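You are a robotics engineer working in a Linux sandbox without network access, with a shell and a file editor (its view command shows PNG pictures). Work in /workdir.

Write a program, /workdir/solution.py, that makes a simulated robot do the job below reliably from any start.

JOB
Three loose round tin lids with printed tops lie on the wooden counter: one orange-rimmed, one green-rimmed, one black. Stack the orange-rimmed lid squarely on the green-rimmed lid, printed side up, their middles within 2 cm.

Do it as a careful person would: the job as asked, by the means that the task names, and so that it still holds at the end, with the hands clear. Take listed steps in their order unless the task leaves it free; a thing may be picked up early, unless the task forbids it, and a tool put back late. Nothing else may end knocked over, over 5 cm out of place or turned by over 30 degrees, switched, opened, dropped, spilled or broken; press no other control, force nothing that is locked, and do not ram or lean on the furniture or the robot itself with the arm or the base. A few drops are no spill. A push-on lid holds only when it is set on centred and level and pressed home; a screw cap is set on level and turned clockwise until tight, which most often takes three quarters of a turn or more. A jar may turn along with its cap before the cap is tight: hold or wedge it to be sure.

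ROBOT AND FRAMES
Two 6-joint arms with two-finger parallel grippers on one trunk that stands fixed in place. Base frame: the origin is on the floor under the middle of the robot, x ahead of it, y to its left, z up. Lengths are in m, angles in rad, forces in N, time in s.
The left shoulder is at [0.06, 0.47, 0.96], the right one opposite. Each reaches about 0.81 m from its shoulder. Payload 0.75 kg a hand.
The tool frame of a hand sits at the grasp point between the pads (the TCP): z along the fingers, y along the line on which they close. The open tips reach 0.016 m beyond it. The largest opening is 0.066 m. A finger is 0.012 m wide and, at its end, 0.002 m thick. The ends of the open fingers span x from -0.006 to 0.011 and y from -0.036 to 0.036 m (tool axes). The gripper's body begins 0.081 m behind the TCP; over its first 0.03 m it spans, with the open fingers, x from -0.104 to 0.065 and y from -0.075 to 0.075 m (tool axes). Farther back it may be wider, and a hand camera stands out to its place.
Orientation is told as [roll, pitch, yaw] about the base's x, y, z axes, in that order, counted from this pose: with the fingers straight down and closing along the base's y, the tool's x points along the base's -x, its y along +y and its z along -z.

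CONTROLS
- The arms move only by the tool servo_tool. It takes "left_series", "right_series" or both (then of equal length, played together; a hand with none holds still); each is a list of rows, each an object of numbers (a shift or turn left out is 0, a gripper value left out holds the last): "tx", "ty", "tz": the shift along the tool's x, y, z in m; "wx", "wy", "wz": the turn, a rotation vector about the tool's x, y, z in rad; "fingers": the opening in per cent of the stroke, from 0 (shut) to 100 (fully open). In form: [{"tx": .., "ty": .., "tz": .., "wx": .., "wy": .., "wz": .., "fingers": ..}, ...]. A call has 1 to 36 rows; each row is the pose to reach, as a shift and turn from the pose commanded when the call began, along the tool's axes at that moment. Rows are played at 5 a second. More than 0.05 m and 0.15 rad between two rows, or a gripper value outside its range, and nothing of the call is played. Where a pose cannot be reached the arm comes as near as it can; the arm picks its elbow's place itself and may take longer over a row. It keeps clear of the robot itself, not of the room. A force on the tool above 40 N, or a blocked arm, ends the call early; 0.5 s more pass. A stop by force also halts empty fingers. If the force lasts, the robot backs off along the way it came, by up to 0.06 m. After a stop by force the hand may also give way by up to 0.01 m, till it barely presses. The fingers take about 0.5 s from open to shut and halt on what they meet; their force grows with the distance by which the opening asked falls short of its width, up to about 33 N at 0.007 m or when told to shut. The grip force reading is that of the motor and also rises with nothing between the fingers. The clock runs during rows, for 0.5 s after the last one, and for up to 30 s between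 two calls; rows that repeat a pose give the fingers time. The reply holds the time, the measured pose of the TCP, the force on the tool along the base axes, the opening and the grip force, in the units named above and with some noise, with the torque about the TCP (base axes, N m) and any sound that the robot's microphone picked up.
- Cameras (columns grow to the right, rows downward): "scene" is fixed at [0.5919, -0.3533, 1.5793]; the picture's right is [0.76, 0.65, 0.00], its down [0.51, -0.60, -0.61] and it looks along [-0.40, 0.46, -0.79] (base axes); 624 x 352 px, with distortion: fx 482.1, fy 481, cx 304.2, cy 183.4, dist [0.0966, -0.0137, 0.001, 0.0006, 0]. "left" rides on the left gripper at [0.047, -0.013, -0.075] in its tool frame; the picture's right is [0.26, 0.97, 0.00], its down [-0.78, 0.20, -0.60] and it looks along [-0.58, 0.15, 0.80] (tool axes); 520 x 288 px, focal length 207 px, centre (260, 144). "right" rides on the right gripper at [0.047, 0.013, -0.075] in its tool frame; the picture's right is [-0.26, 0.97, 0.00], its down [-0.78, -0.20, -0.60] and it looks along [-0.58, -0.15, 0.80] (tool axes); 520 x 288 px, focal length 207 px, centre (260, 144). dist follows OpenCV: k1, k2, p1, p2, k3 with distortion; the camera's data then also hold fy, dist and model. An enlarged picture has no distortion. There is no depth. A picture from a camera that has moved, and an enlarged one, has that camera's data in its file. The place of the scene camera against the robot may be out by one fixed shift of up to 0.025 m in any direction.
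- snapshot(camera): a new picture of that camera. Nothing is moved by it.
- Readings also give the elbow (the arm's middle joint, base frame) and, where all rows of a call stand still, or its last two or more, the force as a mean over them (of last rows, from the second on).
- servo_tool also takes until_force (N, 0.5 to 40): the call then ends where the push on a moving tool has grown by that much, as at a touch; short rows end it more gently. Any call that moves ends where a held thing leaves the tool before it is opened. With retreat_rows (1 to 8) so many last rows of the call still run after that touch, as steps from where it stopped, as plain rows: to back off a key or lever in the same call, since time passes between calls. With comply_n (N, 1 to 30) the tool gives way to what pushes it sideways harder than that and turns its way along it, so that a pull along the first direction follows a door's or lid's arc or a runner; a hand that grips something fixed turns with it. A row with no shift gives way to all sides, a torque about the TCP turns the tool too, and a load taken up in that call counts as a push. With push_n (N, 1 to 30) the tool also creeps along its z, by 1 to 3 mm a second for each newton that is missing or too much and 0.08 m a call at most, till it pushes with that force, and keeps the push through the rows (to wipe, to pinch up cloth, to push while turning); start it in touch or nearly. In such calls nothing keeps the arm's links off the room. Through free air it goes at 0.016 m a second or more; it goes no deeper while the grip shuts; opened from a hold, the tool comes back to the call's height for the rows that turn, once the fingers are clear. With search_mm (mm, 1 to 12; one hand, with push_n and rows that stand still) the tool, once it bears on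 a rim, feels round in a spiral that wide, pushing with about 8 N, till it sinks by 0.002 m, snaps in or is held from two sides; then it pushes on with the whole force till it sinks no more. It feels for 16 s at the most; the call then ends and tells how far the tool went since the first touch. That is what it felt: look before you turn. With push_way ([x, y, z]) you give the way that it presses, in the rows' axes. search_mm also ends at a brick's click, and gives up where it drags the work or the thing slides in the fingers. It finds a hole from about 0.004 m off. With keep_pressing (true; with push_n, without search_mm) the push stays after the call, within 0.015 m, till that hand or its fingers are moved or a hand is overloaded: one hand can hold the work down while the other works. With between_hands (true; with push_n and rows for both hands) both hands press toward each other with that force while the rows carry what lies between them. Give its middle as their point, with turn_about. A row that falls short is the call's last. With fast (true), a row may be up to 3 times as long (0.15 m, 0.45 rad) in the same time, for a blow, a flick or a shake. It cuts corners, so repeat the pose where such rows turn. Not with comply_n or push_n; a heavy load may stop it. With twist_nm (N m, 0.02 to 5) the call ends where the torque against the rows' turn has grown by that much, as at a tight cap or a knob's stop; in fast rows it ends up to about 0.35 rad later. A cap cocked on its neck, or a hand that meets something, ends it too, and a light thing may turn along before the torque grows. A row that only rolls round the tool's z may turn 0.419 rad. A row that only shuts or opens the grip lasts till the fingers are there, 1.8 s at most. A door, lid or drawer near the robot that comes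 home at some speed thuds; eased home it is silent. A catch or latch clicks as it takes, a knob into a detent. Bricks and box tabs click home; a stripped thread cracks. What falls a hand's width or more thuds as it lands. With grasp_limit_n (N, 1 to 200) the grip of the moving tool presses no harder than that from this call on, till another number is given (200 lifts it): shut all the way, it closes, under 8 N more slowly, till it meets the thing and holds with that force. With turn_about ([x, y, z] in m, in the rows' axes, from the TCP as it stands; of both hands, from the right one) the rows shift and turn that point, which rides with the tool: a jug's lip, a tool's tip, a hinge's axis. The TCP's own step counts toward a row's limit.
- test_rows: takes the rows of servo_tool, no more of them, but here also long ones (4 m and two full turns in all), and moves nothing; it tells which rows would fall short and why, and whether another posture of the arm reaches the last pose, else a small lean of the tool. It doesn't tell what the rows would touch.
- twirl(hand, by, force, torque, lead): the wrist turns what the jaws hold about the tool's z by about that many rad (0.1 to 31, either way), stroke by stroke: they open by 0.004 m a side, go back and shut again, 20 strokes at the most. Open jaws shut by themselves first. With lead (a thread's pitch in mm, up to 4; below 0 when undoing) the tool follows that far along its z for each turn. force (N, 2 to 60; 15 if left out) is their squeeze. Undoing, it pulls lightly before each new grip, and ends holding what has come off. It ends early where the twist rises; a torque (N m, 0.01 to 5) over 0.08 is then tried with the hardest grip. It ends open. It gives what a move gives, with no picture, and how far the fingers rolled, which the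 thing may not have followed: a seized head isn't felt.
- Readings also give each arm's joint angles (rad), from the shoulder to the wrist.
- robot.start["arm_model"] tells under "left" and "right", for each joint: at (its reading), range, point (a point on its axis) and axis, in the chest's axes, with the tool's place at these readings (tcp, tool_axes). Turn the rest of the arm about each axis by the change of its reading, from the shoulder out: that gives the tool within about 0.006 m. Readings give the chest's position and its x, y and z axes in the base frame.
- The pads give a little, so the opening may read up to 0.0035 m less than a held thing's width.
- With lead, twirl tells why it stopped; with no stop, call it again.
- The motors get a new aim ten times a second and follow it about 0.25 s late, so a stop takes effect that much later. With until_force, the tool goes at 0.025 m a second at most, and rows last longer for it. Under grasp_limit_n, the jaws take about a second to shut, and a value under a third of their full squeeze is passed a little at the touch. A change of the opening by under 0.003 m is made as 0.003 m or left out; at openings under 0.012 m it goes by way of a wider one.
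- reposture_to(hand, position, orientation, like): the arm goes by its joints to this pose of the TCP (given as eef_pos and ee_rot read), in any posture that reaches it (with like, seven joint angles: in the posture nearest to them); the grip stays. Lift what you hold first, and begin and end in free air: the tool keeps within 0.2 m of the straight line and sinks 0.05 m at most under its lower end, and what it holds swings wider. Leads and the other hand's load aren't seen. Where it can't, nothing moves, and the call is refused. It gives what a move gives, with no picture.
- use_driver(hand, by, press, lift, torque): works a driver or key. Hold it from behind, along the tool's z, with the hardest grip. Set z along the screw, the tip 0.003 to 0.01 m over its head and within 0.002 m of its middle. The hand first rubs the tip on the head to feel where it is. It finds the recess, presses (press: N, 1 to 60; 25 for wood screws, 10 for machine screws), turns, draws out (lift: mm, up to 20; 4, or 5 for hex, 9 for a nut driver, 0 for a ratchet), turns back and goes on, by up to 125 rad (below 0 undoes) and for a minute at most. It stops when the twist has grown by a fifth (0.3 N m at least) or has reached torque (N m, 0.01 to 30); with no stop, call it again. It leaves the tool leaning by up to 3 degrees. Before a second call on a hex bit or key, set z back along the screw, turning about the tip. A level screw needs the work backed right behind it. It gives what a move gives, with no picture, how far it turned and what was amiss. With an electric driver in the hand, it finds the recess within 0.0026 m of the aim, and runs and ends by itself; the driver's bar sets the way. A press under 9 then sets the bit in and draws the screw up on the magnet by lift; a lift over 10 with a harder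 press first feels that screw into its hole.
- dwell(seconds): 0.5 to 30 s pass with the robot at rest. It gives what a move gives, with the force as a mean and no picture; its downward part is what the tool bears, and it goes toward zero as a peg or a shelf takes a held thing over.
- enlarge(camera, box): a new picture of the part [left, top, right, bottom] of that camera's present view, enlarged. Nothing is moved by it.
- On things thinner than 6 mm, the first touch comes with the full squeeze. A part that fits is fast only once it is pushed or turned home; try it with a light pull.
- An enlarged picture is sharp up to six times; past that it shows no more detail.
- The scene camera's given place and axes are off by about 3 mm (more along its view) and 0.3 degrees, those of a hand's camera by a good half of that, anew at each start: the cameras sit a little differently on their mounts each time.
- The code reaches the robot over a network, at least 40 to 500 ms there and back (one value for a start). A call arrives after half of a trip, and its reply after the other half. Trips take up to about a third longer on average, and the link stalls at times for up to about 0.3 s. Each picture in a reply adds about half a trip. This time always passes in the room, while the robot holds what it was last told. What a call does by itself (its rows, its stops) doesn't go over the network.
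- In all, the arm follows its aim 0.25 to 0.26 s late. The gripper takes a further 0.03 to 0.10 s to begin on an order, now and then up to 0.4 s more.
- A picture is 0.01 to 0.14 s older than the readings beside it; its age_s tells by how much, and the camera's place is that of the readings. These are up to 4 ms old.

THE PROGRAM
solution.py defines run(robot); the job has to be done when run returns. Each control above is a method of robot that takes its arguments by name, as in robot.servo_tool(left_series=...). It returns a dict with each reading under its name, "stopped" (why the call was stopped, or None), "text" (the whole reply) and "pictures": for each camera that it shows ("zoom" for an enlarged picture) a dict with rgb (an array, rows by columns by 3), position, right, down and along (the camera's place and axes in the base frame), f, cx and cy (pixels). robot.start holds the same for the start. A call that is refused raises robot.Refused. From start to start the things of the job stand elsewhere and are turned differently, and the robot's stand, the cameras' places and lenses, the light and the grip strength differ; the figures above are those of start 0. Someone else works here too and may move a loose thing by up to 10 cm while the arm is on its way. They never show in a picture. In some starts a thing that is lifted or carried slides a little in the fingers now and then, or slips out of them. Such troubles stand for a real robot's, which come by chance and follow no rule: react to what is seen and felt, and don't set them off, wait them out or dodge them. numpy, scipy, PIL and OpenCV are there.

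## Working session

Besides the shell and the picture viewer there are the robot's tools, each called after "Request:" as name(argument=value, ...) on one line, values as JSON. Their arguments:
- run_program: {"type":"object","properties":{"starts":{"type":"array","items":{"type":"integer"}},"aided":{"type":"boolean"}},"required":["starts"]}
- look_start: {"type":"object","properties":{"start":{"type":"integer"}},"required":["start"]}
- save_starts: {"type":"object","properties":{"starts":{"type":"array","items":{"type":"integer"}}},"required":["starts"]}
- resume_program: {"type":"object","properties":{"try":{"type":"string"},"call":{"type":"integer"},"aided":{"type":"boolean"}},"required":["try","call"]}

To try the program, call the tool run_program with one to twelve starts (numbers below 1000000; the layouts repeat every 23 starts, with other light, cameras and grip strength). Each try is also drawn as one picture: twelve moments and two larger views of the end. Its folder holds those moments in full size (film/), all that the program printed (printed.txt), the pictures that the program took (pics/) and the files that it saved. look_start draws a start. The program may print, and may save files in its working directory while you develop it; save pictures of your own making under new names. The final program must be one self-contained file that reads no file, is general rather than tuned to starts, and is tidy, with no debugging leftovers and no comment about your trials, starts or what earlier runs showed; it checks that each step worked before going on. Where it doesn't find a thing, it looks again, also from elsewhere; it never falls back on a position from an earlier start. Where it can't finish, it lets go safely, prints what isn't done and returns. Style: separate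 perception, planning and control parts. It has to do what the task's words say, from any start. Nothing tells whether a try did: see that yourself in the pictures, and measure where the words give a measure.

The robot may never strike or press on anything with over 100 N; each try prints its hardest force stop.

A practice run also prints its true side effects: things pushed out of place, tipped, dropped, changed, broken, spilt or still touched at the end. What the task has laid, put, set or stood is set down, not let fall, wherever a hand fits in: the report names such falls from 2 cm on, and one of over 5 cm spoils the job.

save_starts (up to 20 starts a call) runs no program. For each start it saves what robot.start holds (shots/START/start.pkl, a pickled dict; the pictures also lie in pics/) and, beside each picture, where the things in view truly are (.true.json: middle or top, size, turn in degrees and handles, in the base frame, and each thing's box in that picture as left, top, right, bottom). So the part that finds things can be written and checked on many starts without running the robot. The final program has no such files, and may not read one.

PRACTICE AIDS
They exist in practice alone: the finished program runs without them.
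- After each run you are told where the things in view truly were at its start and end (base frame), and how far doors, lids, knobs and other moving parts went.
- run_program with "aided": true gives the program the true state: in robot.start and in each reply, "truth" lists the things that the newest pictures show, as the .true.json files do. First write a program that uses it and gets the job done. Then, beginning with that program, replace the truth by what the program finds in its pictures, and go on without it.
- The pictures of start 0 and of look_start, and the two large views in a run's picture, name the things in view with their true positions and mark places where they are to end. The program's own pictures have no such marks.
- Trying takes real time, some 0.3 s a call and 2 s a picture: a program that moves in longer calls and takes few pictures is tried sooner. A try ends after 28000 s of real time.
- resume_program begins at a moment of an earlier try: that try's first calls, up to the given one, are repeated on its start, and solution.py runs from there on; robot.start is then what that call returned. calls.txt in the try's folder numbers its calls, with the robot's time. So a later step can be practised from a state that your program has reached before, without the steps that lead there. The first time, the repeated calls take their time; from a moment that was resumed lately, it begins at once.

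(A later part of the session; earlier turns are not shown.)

Request:
run_program(starts=[216,224,225,226], aided=true)

```text
start 216: the program ran to its end; ended at 259 s after 223 calls; force stops 0; side effects: tin53/cap on the floor; picture: runs/015_start216/film.png
truly, at the start (base frame, m): tin lid middle [0.374, 0.291, 0.904], turned 45.0 degrees; tin lid middle [0.381, 0.185, 0.904], turned 45.0 degrees; squishy toy middle [0.488, 0.502, 0.926]; tin lid middle [0.515, 0.262, 0.904], turned 45.0 degrees; card reader middle [0.622, 0.396, 0.917], turned 45.0 degrees; card reader power switch middle [0.658, 0.361, 0.95], turned to 70.0 degrees (shut 0.0, open 70.0); quarter coin middle [0.578, 0.568, 0.905], turned -1.0 degrees
truly, at the end (base frame, m): tin lid middle [0.385, 0.188, 0.904], turned 46.0 degrees; squishy toy middle [0.488, 0.502, 0.926]; tin lid middle [0.515, 0.262, 0.904], turned 45.0 degrees; card reader middle [0.622, 0.396, 0.917], turned 45.0 degrees; quarter coin middle [0.578, 0.568, 0.905], turned -1.0 degrees; card reader power switch middle [0.658, 0.361, 0.95], turned to 70.0 degrees (shut 0.0, open 70.0); quarter coin middle [0.606, 0.596, 0.905], turned 74.0 degrees; coin dish middle [0.608, 0.594, 0.907], turned 45.0 degrees
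truly, parts that move: card reader power switch turns from 0 (shut) to 70 (open) degrees: 70 at the start, 70 to 70 on the way, 70 at the end; rolls drawer slides from 0 (shut) to 475 (open) mm: 0 at the start, 0 to 0 on the way, 0 at the end

start 224: the program ran to its end; ended at 711 s after 510 calls; force stops 0; side effects: none; picture: runs/015_start224/film.png
truly, at the start (base frame, m): tin lid middle [0.52, -0.046, 0.904], turned 0.0 degrees; tin lid middle [0.45, -0.126, 0.904], turned 0.0 degrees; heart sticker pack middle [0.54, -0.365, 0.909], turned 90.0 degrees; customer tray middle [0.54, -0.38, 0.91], turned 0.0 degrees; tin lid middle [0.6, -0.166, 0.904], turned 0.0 degrees; fish sticker pack middle [0.54, -0.465, 0.909], turned 90.0 degrees; card reader power switch middle [0.77, -0.21, 0.95], turned to 70.0 degrees (shut 0.0, open 70.0); card reader middle [0.77, -0.16, 0.917], turned 0.0 degrees; rolls drawer middle [0.644, -0.343, 0.735], slid to 0.0 (shut 0.0, open 0.475)
truly, at the end (base frame, m): tin lid middle [0.443, -0.16, 0.913], turned -76.0 degrees; tin lid middle [0.441, -0.16, 0.904], turned 0.0 degrees; heart sticker pack middle [0.54, -0.365, 0.909], turned 90.0 degrees; customer tray middle [0.54, -0.38, 0.91], turned 0.0 degrees; tin lid middle [0.6, -0.166, 0.904], turned 0.0 degrees; fish sticker pack middle [0.54, -0.465, 0.909], turned 90.0 degrees; card reader power switch middle [0.77, -0.21, 0.95], turned to 70.0 degrees (shut 0.0, open 70.0); card reader middle [0.77, -0.16, 0.917], turned 0.0 degrees; gift card middle [0.78, -0.4, 0.9], turned 8.0 degrees; squishy toy middle [0.75, 0.009, 0.926]
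truly, parts that move: card reader power switch turns from 0 (shut) to 70 (open) degrees: 70 at the start, 70 to 70 on the way, 70 at the end; rolls drawer slides from 0 (shut) to 475 (open) mm: 0 at the start, 0 to 0 on the way, 0 at the end

start 225: the program ran to its end; ended at 443 s after 403 calls; force stops 0; side effects: tin21/cap was pushed out of place; picture: runs/015_start225/film.png
truly, at the start (base frame, m): tin lid middle [0.52, -0.043, 0.904], turned 0.0 degrees; tin lid middle [0.45, -0.123, 0.904], turned 0.0 degrees; heart sticker pack middle [0.54, -0.365, 0.909], turned 90.0 degrees; customer tray middle [0.54, -0.38, 0.91], turned 0.0 degrees; tin lid middle [0.6, -0.163, 0.904], turned 0.0 degrees; fish sticker pack middle [0.54, -0.465, 0.909], turned 90.0 degrees; card reader power switch middle [0.77, -0.21, 0.95], turned to 70.0 degrees (shut 0.0, open 70.0); card reader middle [0.77, -0.16, 0.917], turned 0.0 degrees
truly, at the end (base frame, m): tin lid middle [0.449, -0.124, 0.913], turned 21.0 degrees; tin lid middle [0.45, -0.123, 0.904], turned -1.0 degrees; tin lid middle [0.537, -0.147, 0.904], turned -9.0 degrees; heart sticker pack middle [0.54, -0.365, 0.909], turned 90.0 degrees; customer tray middle [0.54, -0.38, 0.91], turned 0.0 degrees; fish sticker pack middle [0.54, -0.465, 0.909], turned 90.0 degrees; card reader power switch middle [0.77, -0.21, 0.95], turned to 70.0 degrees (shut 0.0, open 70.0); card reader middle [0.77, -0.16, 0.917], turned 0.0 degrees; gift card middle [0.78, -0.4, 0.9], turned 8.0 degrees; squishy toy middle [0.75, 0.009, 0.926]
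truly, parts that move: card reader power switch turns from 0 (shut) to 70 (open) degrees: 70 at the start, 70 to 70 on the way, 70 at the end; rolls drawer slides from 0 (shut) to 475 (open) mm: 0 at the start, 0 to 0 on the way, 0 at the end

start 226: the program ran to its end; ended at 713 s after 514 calls; force stops 0; side effects: tin18/cap was pushed out of place; picture: runs/015_start226/film.png
truly, at the start (base frame, m): tin lid middle [0.476, 0.009, 0.904], turned 45.0 degrees; tin lid middle [0.483, -0.097, 0.904], turned 45.0 degrees; tin lid middle [0.617, -0.019, 0.904], turned 45.0 degrees; heart sticker pack middle [0.711, -0.301, 0.909], turned 135.0 degrees; customer tray middle [0.721, -0.311, 0.91], turned 45.0 degrees; squishy toy middle [0.594, 0.113, 0.926]
truly, at the end (base frame, m): tin lid middle [0.542, -0.151, 0.913], turned 101.0 degrees; tin lid middle [0.541, -0.15, 0.904], turned 37.0 degrees; heart sticker pack middle [0.711, -0.301, 0.909], turned 135.0 degrees; customer tray middle [0.721, -0.311, 0.91], turned 45.0 degrees; tin lid middle [0.617, -0.019, 0.904], turned 45.0 degrees; fish sticker pack middle [0.781, -0.371, 0.909], turned 135.0 degrees; card reader power switch middle [0.764, -0.028, 0.95], turned to 70.0 degrees (shut 0.0, open 70.0); card reader middle [0.728, 0.007, 0.917], turned 45.0 degrees; squishy toy middle [0.594, 0.113, 0.926]; gift card middle [0.905, -0.156, 0.9], turned 53.0 degrees
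truly, parts that move: card reader power switch turns from 0 (shut) to 70 (open) degrees: 70 at the start, 70 to 70 on the way, 70 at the end
```

```bash
cd /workdir && for s in 216 224 225 226; do echo "-- $s"; grep -hE "=== RESULT|SETUP|STOPPED" runs/015_start$s/trace.txt | tr -s ' ' | cut -c1-300; done; echo; grep -E "measure .* orange top" runs/015_start216/trace.txt | grep -v setup | cut -c1-110; n=$(grep -n "TRUE" runs/015_start225/trace.txt | grep -v "\[0.6, -0.163" | head -1 | cut -d: -f1); echo $n; sed -n "$((n-26)),$((n+14))p" runs/015_start225/trace.txt | cut -c1-180
```

```text
-- 216
=== RESULT block from [ 16. -231. -900.] tilt 180 to [-130. -74. 0.] green moved [130. 74.] | ['lost sight of the orange lid.', 'found no orange lid.', 'found no orange lid.', 'found no orange lid.', 'found no orange lid.', 'Not done: the orange lid is not se']
-- 224
=== RESULT press from [70. 80. 0.] tilt 0 to [3. 1. 9.] green moved [0. 1.] | ['the fingers did not get beside the', 'Done: the orange lid lies squarely']
=== RESULT blind from [81. 53. 0.] tilt 0 to [-1. 0. 9.] green moved [0. 0.] | ['Done: the orange lid lies squarely']
=== RESULT half d 0.052 from [ 13. -53. 5.] tilt 9 to [1. 2. 9.] green moved [-2. -1.] | ['Done: the orange lid lies squarely']
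=== RESULT move_o stale [479.7 -41.8 906.9] now [519.7 -72.9 906.5] from [73. 48. 0.] tilt 0 to [0. 1. 9.] green moved [0. 0.] | ['the orange lid is not seen where i', 'Done: the orange lid lies squarely']
=== RESULT drop share 0.71 from [76. 69. 0.] tilt 0 to [1. 1. 9.] green moved [0. 0.] | ['the orange lid is not in the finge', 'Done: the orange lid lies squarely']
=== RESULT move_g stale [ 449.7 -120.9 907. ] now [ 439. -155.5 907.2] from [104. 29. 0.] tilt 0 to [2. 0. 9.] green moved [1. 0.] | ['Done: the orange lid lies squarely']
=== RESULT stale_stack from [2. 0. 9.] tilt 0 to [2. 0. 9.] green moved [0. 0.] | ['Done: the orange lid lies squarely']
-- 225
=== RESULT press from [70. 80. 0.] tilt 0 to [0. 0. 9.] green moved [0. 0.] | ['the fingers did not get beside the', 'Done: the orange lid lies squarely']
STOPPED stopped in row 12 (right hand): the held thing left the tool; the commanded pose is now the measured one
=== RESULT blind from [ 81. -45. 0.] tilt 0 to [ 20. -28. 6.] green moved [0. 0.] | ['the orange lid is not in the finge', 'the right arm was stopped (stopped', 'lost sight of the orange lid.', 'lost sight of the orange lid.', 'Not done: the orange lid is not se']
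SETUP FAILED half lost sight of the orange lid
SETUP FAILED move_o lost sight of the orange lid
SETUP FAILED drop lost sight of the orange lid
SETUP FAILED move_g the orange lid is not seen where it was
=== RESULT stale_stack from [-1. -1. 9.] tilt 0 to [-1. -1. 9.] green moved [0. 0.] | ['Done: the orange lid lies squarely']
-- 226
=== RESULT press from [ -7. 106. 0.] tilt 0 to [0. 0. 9.] green moved [ 1. -1.] | ['the fingers did not get beside the', 'Done: the orange lid lies squarely']
=== RESULT blind from [ 1. 79. 0.] tilt 0 to [1. 0. 9.] green moved [0. 0.] | ['Done: the orange lid lies squarely']
=== RESULT half d 0.032 from [32. -3. 7.] tilt 13 to [ 1. -1. 9.] green moved [0. 1.] | ['Done: the orange lid lies squarely']
=== RESULT move_o stale [521.3 -21.4 912.6] now [467. 11.8 912.9] from [-14. 107. 0.] tilt 0 to [1. 0. 9.] green moved [0. 0.] | ['the orange lid is not seen where i', 'Done: the orange lid lies squarely']
=== RESULT drop share 0.02 from [39. 84. 0.] tilt 0 to [ 1. -1. 9.] green moved [1. 1.] | ['the orange lid is not in the finge', 'Done: the orange lid lies squarely']
=== RESULT move_g stale [479. -93.8 912.5] now [ 539.2 -149. 916.2] from [ -4. 119. 0.] tilt 0 to [ 1. -1. 9.] green moved [1. 1.] | ['Done: the orange lid lies squarely']
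=== RESULT stale_stack from [ 1. -1. 9.] tilt 0 to [ 1. -1. 9.] green moved [0. 0.] | ['Done: the orange lid lies squarely']

   measure 0 orange top [379.1 290.5 927. ] d [ 35.1  12.5 -45.6] tilt [0.5 0.2] sup 0.97
   measure 1 orange top [381.  291.2 924.6] d [ 1.9  0.6 -2.4] tilt [0.4 0.1] sup 0.96
   measure 3 orange top [366.  283.3 908.5] d [-14.9  -7.8 -16.1] tilt [0.7 4. ] sup 0.97
   measure 4 orange top [365.9 283.4 908.8] d [-0.1  0.   0.3] tilt [0.8 4. ] sup 0.98
17sed: invalid option -- '9'
Usage: sed [OPTION]... {script-only-if-no-other-script} [input-file]...

  -n, --quiet, --silent
                 suppress automatic printing of pattern space
      --debug
                 annotate program execution
  -e script, --expression=script
                 add the script to the commands to be executed
  -f script-file, --file=script-file
                 add the contents of script-file to the commands to be executed
  --follow-symlinks
                 follow symlinks when processing in place
  -i[SUFFIX], --in-place[=SUFFIX]
                 edit files in place (makes backup if SUFFIX supplied)
  -l N, --line-length=N
                 specify the desired line-wrap length for the 'l' command
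  --posix
                 disable all GNU extensions.
  -E, -r, --regexp-extended
                 use extended regular expressions in the script
                 (for portability use POSIX -E).
  -s, --separate
                 consider files as separate rather than as a single,
                 continuous long stream.
      --sandbox
                 operate in sandbox mode (disable e/r/w commands).
  -u, --unbuffered
                 load minimal amounts of data from the input files and flush
                 the output buffers more often
  -z, --null-data
                 separate lines by NUL characters
      --help     display this help and exit
      --version  output version information and exit

If no -e, --expression, -f, or --file option is given, then the first
non-option argument is taken as the sed script to interpret.  All
remaining arguments are names of input files; if no input files are
specified, then the standard input is read.

GNU sed home page: <https://www.gnu.org/software/sed/>.
General help using GNU software: <https://www.gnu.org/gethelp/>.
```

```bash
cd /workdir && n=$(grep -n "SCENARIO press" runs/015_start224/trace.txt | cut -d: -f1); sed -n "$((n+16)),$((n+42))p" runs/015_start224/trace.txt | grep -v measure | cut -c1-150
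```

```text
  NOTE approach [11. 20.] [-0.3 -0.2 -0.3]
   glide r by [  4.3   3.6 -11.3] miss [-1.6 -0.2  1.1] deg [-0.1  0.1  0.2] F [-14.2, -14.0, -0.4]
  NOTE approach [5. 9.] [ 1.5 -0.8 -1.1]
   glide r by [  5.3   3.8 -10.1] miss [0.2 0.8 8.6] deg [ 0.8 -0.4 -0.4] F [-20.6, -16.8, 7.1]
  NOTE approach [0. 0.] [-1.  -0.3 -8.6]
   glide r by [ 0.   0.  -8.6] miss [2.2 1.3 8.2] deg [ 0.6 -0.5 -0.1] F [-1.2, 2.7, 21.4]
  NOTE approach [0. 0.] [-3.3  0.1 -8.6]
   glide r by [-2.4 -2.2 -8.6] miss [1.4 2.1 8.6] deg [ 0.6 -1.1  0.5] F [9.3, 11.6, 11.4]
  NOTE approach [0. 0.] [-3.1  0.1 -8.3]
PRINT Setback: the fingers did not get beside the orange lid.
   glide r by [-5.8 -5.5 20. ] miss [ -0.2  -1.1 -19.9] deg [-1.1  0.9 -0.1] F [17.4, 17.2, -0.1]
   glide r by [ 0.2  1.1 19.9] miss [ -2.7  -2.4 -10.5] deg [-1.   1.7 -0.1] F [7.4, 9.2, -3.9]
   glide r by [ 2.7  2.4 10.5] miss [ 1.2 -0.9  0.5] deg [ 0.2 -0.6  0.1] F [19.9, 18.4, 0.2]
   glide r by [-43.7 -41.1  75. ] miss [-0.6  0.   2.5] deg [ 0.5 -0.1 -0.2] F [14.0, 13.9, -1.1]
   glide r by [-80.5 -89.5   3.5] miss [-0.3 -0.2  3.8] deg [ 0.1 -0.1  0.2] F [11.0, 11.5, 0.4]
  NOTE survey [68.4 80.4 -9.1]
  PLAN L 0 45 stretch 0.904 over 0.000 cost 1.07 clutter 0
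  PLAN R 45 30 stretch 0.946 over 0.000 cost 1.21 clutter 0
   glide r by [69.8 79.2 -4.8] miss [-0.1 -0.7 -1.8] deg [-0.3  0.2  0. ] F [-13.0, -13.3, -6.2]
  PLAN R 45 30 stretch 0.947 over 0.000 cost 1.21 clutter 2
```

```bash
cd /workdir && sed -n 1,24p runs/015_start225/trace.txt | cut -c1-170; echo ...; n=$(grep -n "^STOPPED" runs/015_start225/trace.txt | head -1 | cut -d: -f1); sed -n "$((n-6)),$((n+62))p" runs/015_start225/trace.txt | grep -v TEXT | cut -c1-160
```

```text
   TRUE t 0.0 [([0.52, -0.043, 0.904], 0.0, 0), ([0.45, -0.123, 0.904], 0.0, 0), ([0.6, -0.163, 0.904], 0.0, 0)]
   width l 0.0659 0.1 t 0.0
   width r 0.0659 0.0 t 0.0
   measure 0 orange top [520.8 -37.  922. ] d [-13.2 -13.  -29.7] tilt [-0.4 -0.6] sup 0.95
   measure 1 orange top [520.4 -37.4 921.1] d [-0.4 -0.3 -0.9] tilt [-0.2 -0.5] sup 0.93
   measure 2 green top [ 448.8 -118.8  917.5] d [12.8 11.2 25.5] tilt [0.  0.1] sup 0.95
   measure 3 green top [ 448.9 -118.6  918. ] d [0.1 0.2 0.6] tilt [-0.1 -0.1] sup 0.95
  PLAN L 0 45 stretch 0.906 over 0.000 cost 1.07 clutter 0
  PLAN R 0 30 stretch 0.903 over 0.000 cost 0.79 clutter 0
   glide l by [ -4.3 339.9  81.2] miss [-0.3  1.5 -2.1] deg [-0.8  0.7 -0.1] F [1.4, -0.5, -6.8]
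   glide r by [ 37.1  54.3 -30.8] miss [-0.3  0.4 -2.2] deg [-0.3  0.3  0.1] F [10.3, 11.5, 3.5]
   mount [-0.3  0.5 -0.1]
   measure 4 orange top [518.9 -41.3 911.3] d [-1.6 -3.9 -9.8] tilt [ 0.5 -1. ] sup 0.68
   measure 5 green top [ 450.3 -123.2  909.5] d [ 1.4 -4.6 -8.6] tilt [-0.3 -0.1] sup 0.97
  NOTE survey [69.5 79.8 -8.4]
TRAY [np.float64(-0.38017881058078573)]
=== SCENARIO press  TRUE [([0.52, -0.043, 0.904], 0.0, 0), ([0.45, -0.123, 0.904], 0.0, 0)]
   glide r by [ 1.2 -4.4 -6.4] miss [-0.2  0.4 -0.1] deg [ 0.1 -0.1 -0.2] F [12.0, 11.8, 3.5]
   measure 6 orange top [520.  -43.3 910.1] d [0.2 0.  0.1] tilt [-0.  -0.1] sup 0.71
   measure 7 green top [ 450.4 -123.4  909.4] d [ 0.1 -0.2 -0. ] tilt [-0.3 -0.1] sup 0.96
  NOTE survey [69.6 79.9 -8.6]
  PLAN L 0 45 stretch 0.908 over 0.000 cost 1.07 clutter 0
  PLAN R 0 30 stretch 0.894 over 0.000 cost 0.79 clutter 0
   glide r by [71.1 77.9  0.5] miss [ 0.5 -1.4 -2.9] deg [-0.2  0.5  0. ] F [-13.6, -12.1, -6.0]
...
   glide r by [ 0.   0.  24.8] miss [-0.9 -0.2 -5. ] deg [-0.4  0.6  0. ] F [-0.3, -0.8, -9.2]
   TRUE t 226.5 [([0.552, -0.156, 0.931], -34.0, 0), ([0.45, -0.123, 0.904], 0.0, 0), ([0.608, -0.163, 0.931], 1.0, 0)]
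   glide r by [0.9 0.2 5. ] miss [-0.1  0.   2. ] deg [ 0.1 -0.2  0. ] F [0.6, -0.6, -6.9]
   measure 68 orange top [ 551.2 -158.4  937.2] d [ 4.9  1.3 -2.8] tilt [-0.3  0.8] sup 0.62
   TRUE t 230.6 [([0.47, -0.151, 0.91], -32.0, 12), ([0.45, -0.123, 0.904], 0.0, 0), ([0.537, -0.147, 0.904], -9.0, 0)]
STOPPED stopped in row 12 (right hand): the held thing left the tool; the commanded pose is now the measured one
   width r 0.003 0.0 t 230.6
PRINT Setback: the right arm was stopped (stopped in row 12 (right hand): the held thing left the tool; the commanded pose is now the measured one).
   width r 0.0659 0.0 t 232.6
   glide r by [-6.1 -5.2 20. ] miss [ 0.2 -0.6 -4.5] deg [-0.4  0.1  0.1] F [3.9, 3.2, -7.4]
   glide r by [-45.6 -39.   75. ] miss [-0.3 -1.   2.9] deg [ 0.2 -0.2 -0.2] F [12.0, 10.3, 1.2]
   glide r by [-14.9  -1.4 -30.2] miss [0.8 1.4 0.9] deg [-0.  0.  0.] F [12.9, 10.0, 3.3]
   measure 69 orange None
   measure 70 orange None
   measure 71 orange None
   measure 72 orange None
   measure 73 green top [ 450.3 -123.7  909.6] d [0.  0.1 0.4] tilt [ 0.1 -0.2] sup 0.70
   glide r by [ 87.2 -27.2   3.2] miss [-2.7  0.  -1.8] deg [0.1 0.4 0.1] F [-13.1, -7.8, -5.8]
   measure 74 orange None
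   measure 75 orange None
   measure 76 orange None
   measure 77 orange None
   glide r by [-35.2  -1.2  -1.9] miss [ 0.9 -0.9  0.1] deg [ 0.  -0.2 -0.1] F [-14.6, -5.1, -4.8]
   measure 78 orange top [ 470.8 -152.8  920.2] d [-75.4   7.4   6.9] tilt [ 4.7 -9. ] sup 0.85
   measure 79 orange top [ 472.1 -150.9  917.8] d [ 1.3  1.8 -2.4] tilt [  5.7 -10.4] sup 0.95
  NOTE survey [ 20.9 -25.6  -0.6]
  PLAN L 0 51 stretch 1.031 over 0.041 cost 1.81 clutter 0
  PLAN R 0 30 stretch 0.719 over 0.000 cost 0.75 clutter 0
   glide r by [-32.7   5.1   8.1] miss [1.3 0.4 1. ] deg [ 0.4 -0.2  0. ] F [9.2, 5.1, -1.5]
   measure 80 orange None
   measure 81 orange None
   measure 82 orange None
   measure 83 orange None
PRINT Setback: lost sight of the orange lid.
   glide l by [-0.9 -2.6 -5.9] miss [-1.6  1.1  1.5] deg [ 0.1 -0.4  0.1] F [0.2, 1.0, 7.0]
   glide r by [-127.8 -198.1  109.6] miss [-1.8 -2.2  0.6] deg [ 0.1  0.3 -0.5] F [1.7, -0.6, -7.9]
   glide l by [  78.6 -227.6  -21.5] miss [-0.4 -5.4 -4.2] deg [0.6 0.2 0.1] F [-10.7, 12.6, -11.8]
   measure 84 orange top [ 458.1 -128.5  927.8] d [-14.   22.4   9.9] tilt [  4.8 -12. ] sup 0.93
   measure 85 orange top [ 457.2 -126.8  928.9] d [-0.8  1.6  1.1] tilt [  4.6 -12.2] sup 0.93
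  PLAN L 0 51 stretch 0.994 over 0.004 cost 1.50 clutter 0
  PLAN R 0 30 stretch 0.715 over 0.000 cost 0.75 clutter 0
   glide l by [-76.6 231.9  24.2] miss [-1.   0.5 -1.3] deg [-0.7  0.5 -0.6] F [9.4, -5.4, 6.9]
   glide r by [ 110.   222.8 -119.4] miss [-2.1  2.5 -0.7] deg [-0.3 -0.4 -0. ] F [-8.9, -8.5, -2.1]
   measure 86 orange None
   measure 87 orange None
   measure 88 orange None
   measure 89 orange None
   measure 90 green top [ 450.2 -124.4  908.7] d [-0.2 -0.7 -1. ] tilt [-0.  -0.2] sup 0.69
   glide r by [ 8.3 -4.8 20. ] miss [-0.9  1.4 -1.7] deg [0.1 0.2 0.4] F [-1.2, -0.1, -8.0]
   measure 91 orange None
   measure 92 orange None
   measure 93 orange None
   measure 94 orange None
   glide r by [ 44.6 -26.8 -18.6] miss [-0.3  0.3  1. ] deg [0.3 0.2 0.2] F [-15.0, -4.7, -7.1]
   measure 95 orange top [ 472.3 -150.6  918. ] d [ 15.  -23.7 -10.9] tilt [  5.7 -10.7] sup 0.91
   measure 96 orange top [ 472.2 -150.5  917.9] d [-0.   0.  -0.1] tilt [  5.8 -10.7] sup 0.94
  NOTE survey [ 21.1 -24.5   0.4]
  PLAN L 0 51 stretch 1.032 over 0.042 cost 1.82 clutter 0
  PLAN R 0 30 stretch 0.719 over 0.000 cost 0.75 clutter 0
   glide r by [-31.2   4.8   8.2] miss [2.6 0.9 1.7] deg [ 0.  -0.5  0.1] F [11.4, 7.9, 1.0]
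   measure 97 orange None
   measure 98 orange None
   measure 99 orange None
   measure 100 orange None
PRINT Setback: lost sight of the orange lid.
   glide l by [ 1.  -0.5  1.3] miss [-2.1  2.3 -1. ] deg [0.2 0.2 0.1] F [-5.3, 3.2, -9.0]
   glide r by [-129.2 -198.9  108.9] miss [-2.3 -2.7 -1.6] deg [ 0.3  0.2 -0.1] F [1.0, 1.5, -8.8]
   glide l by [  79.1 -228.8  -19. ] miss [-2.1 -4.8  0.7] deg [-0.1 -0.7  0.3] F [-10.3, 12.3, -10.7]
```

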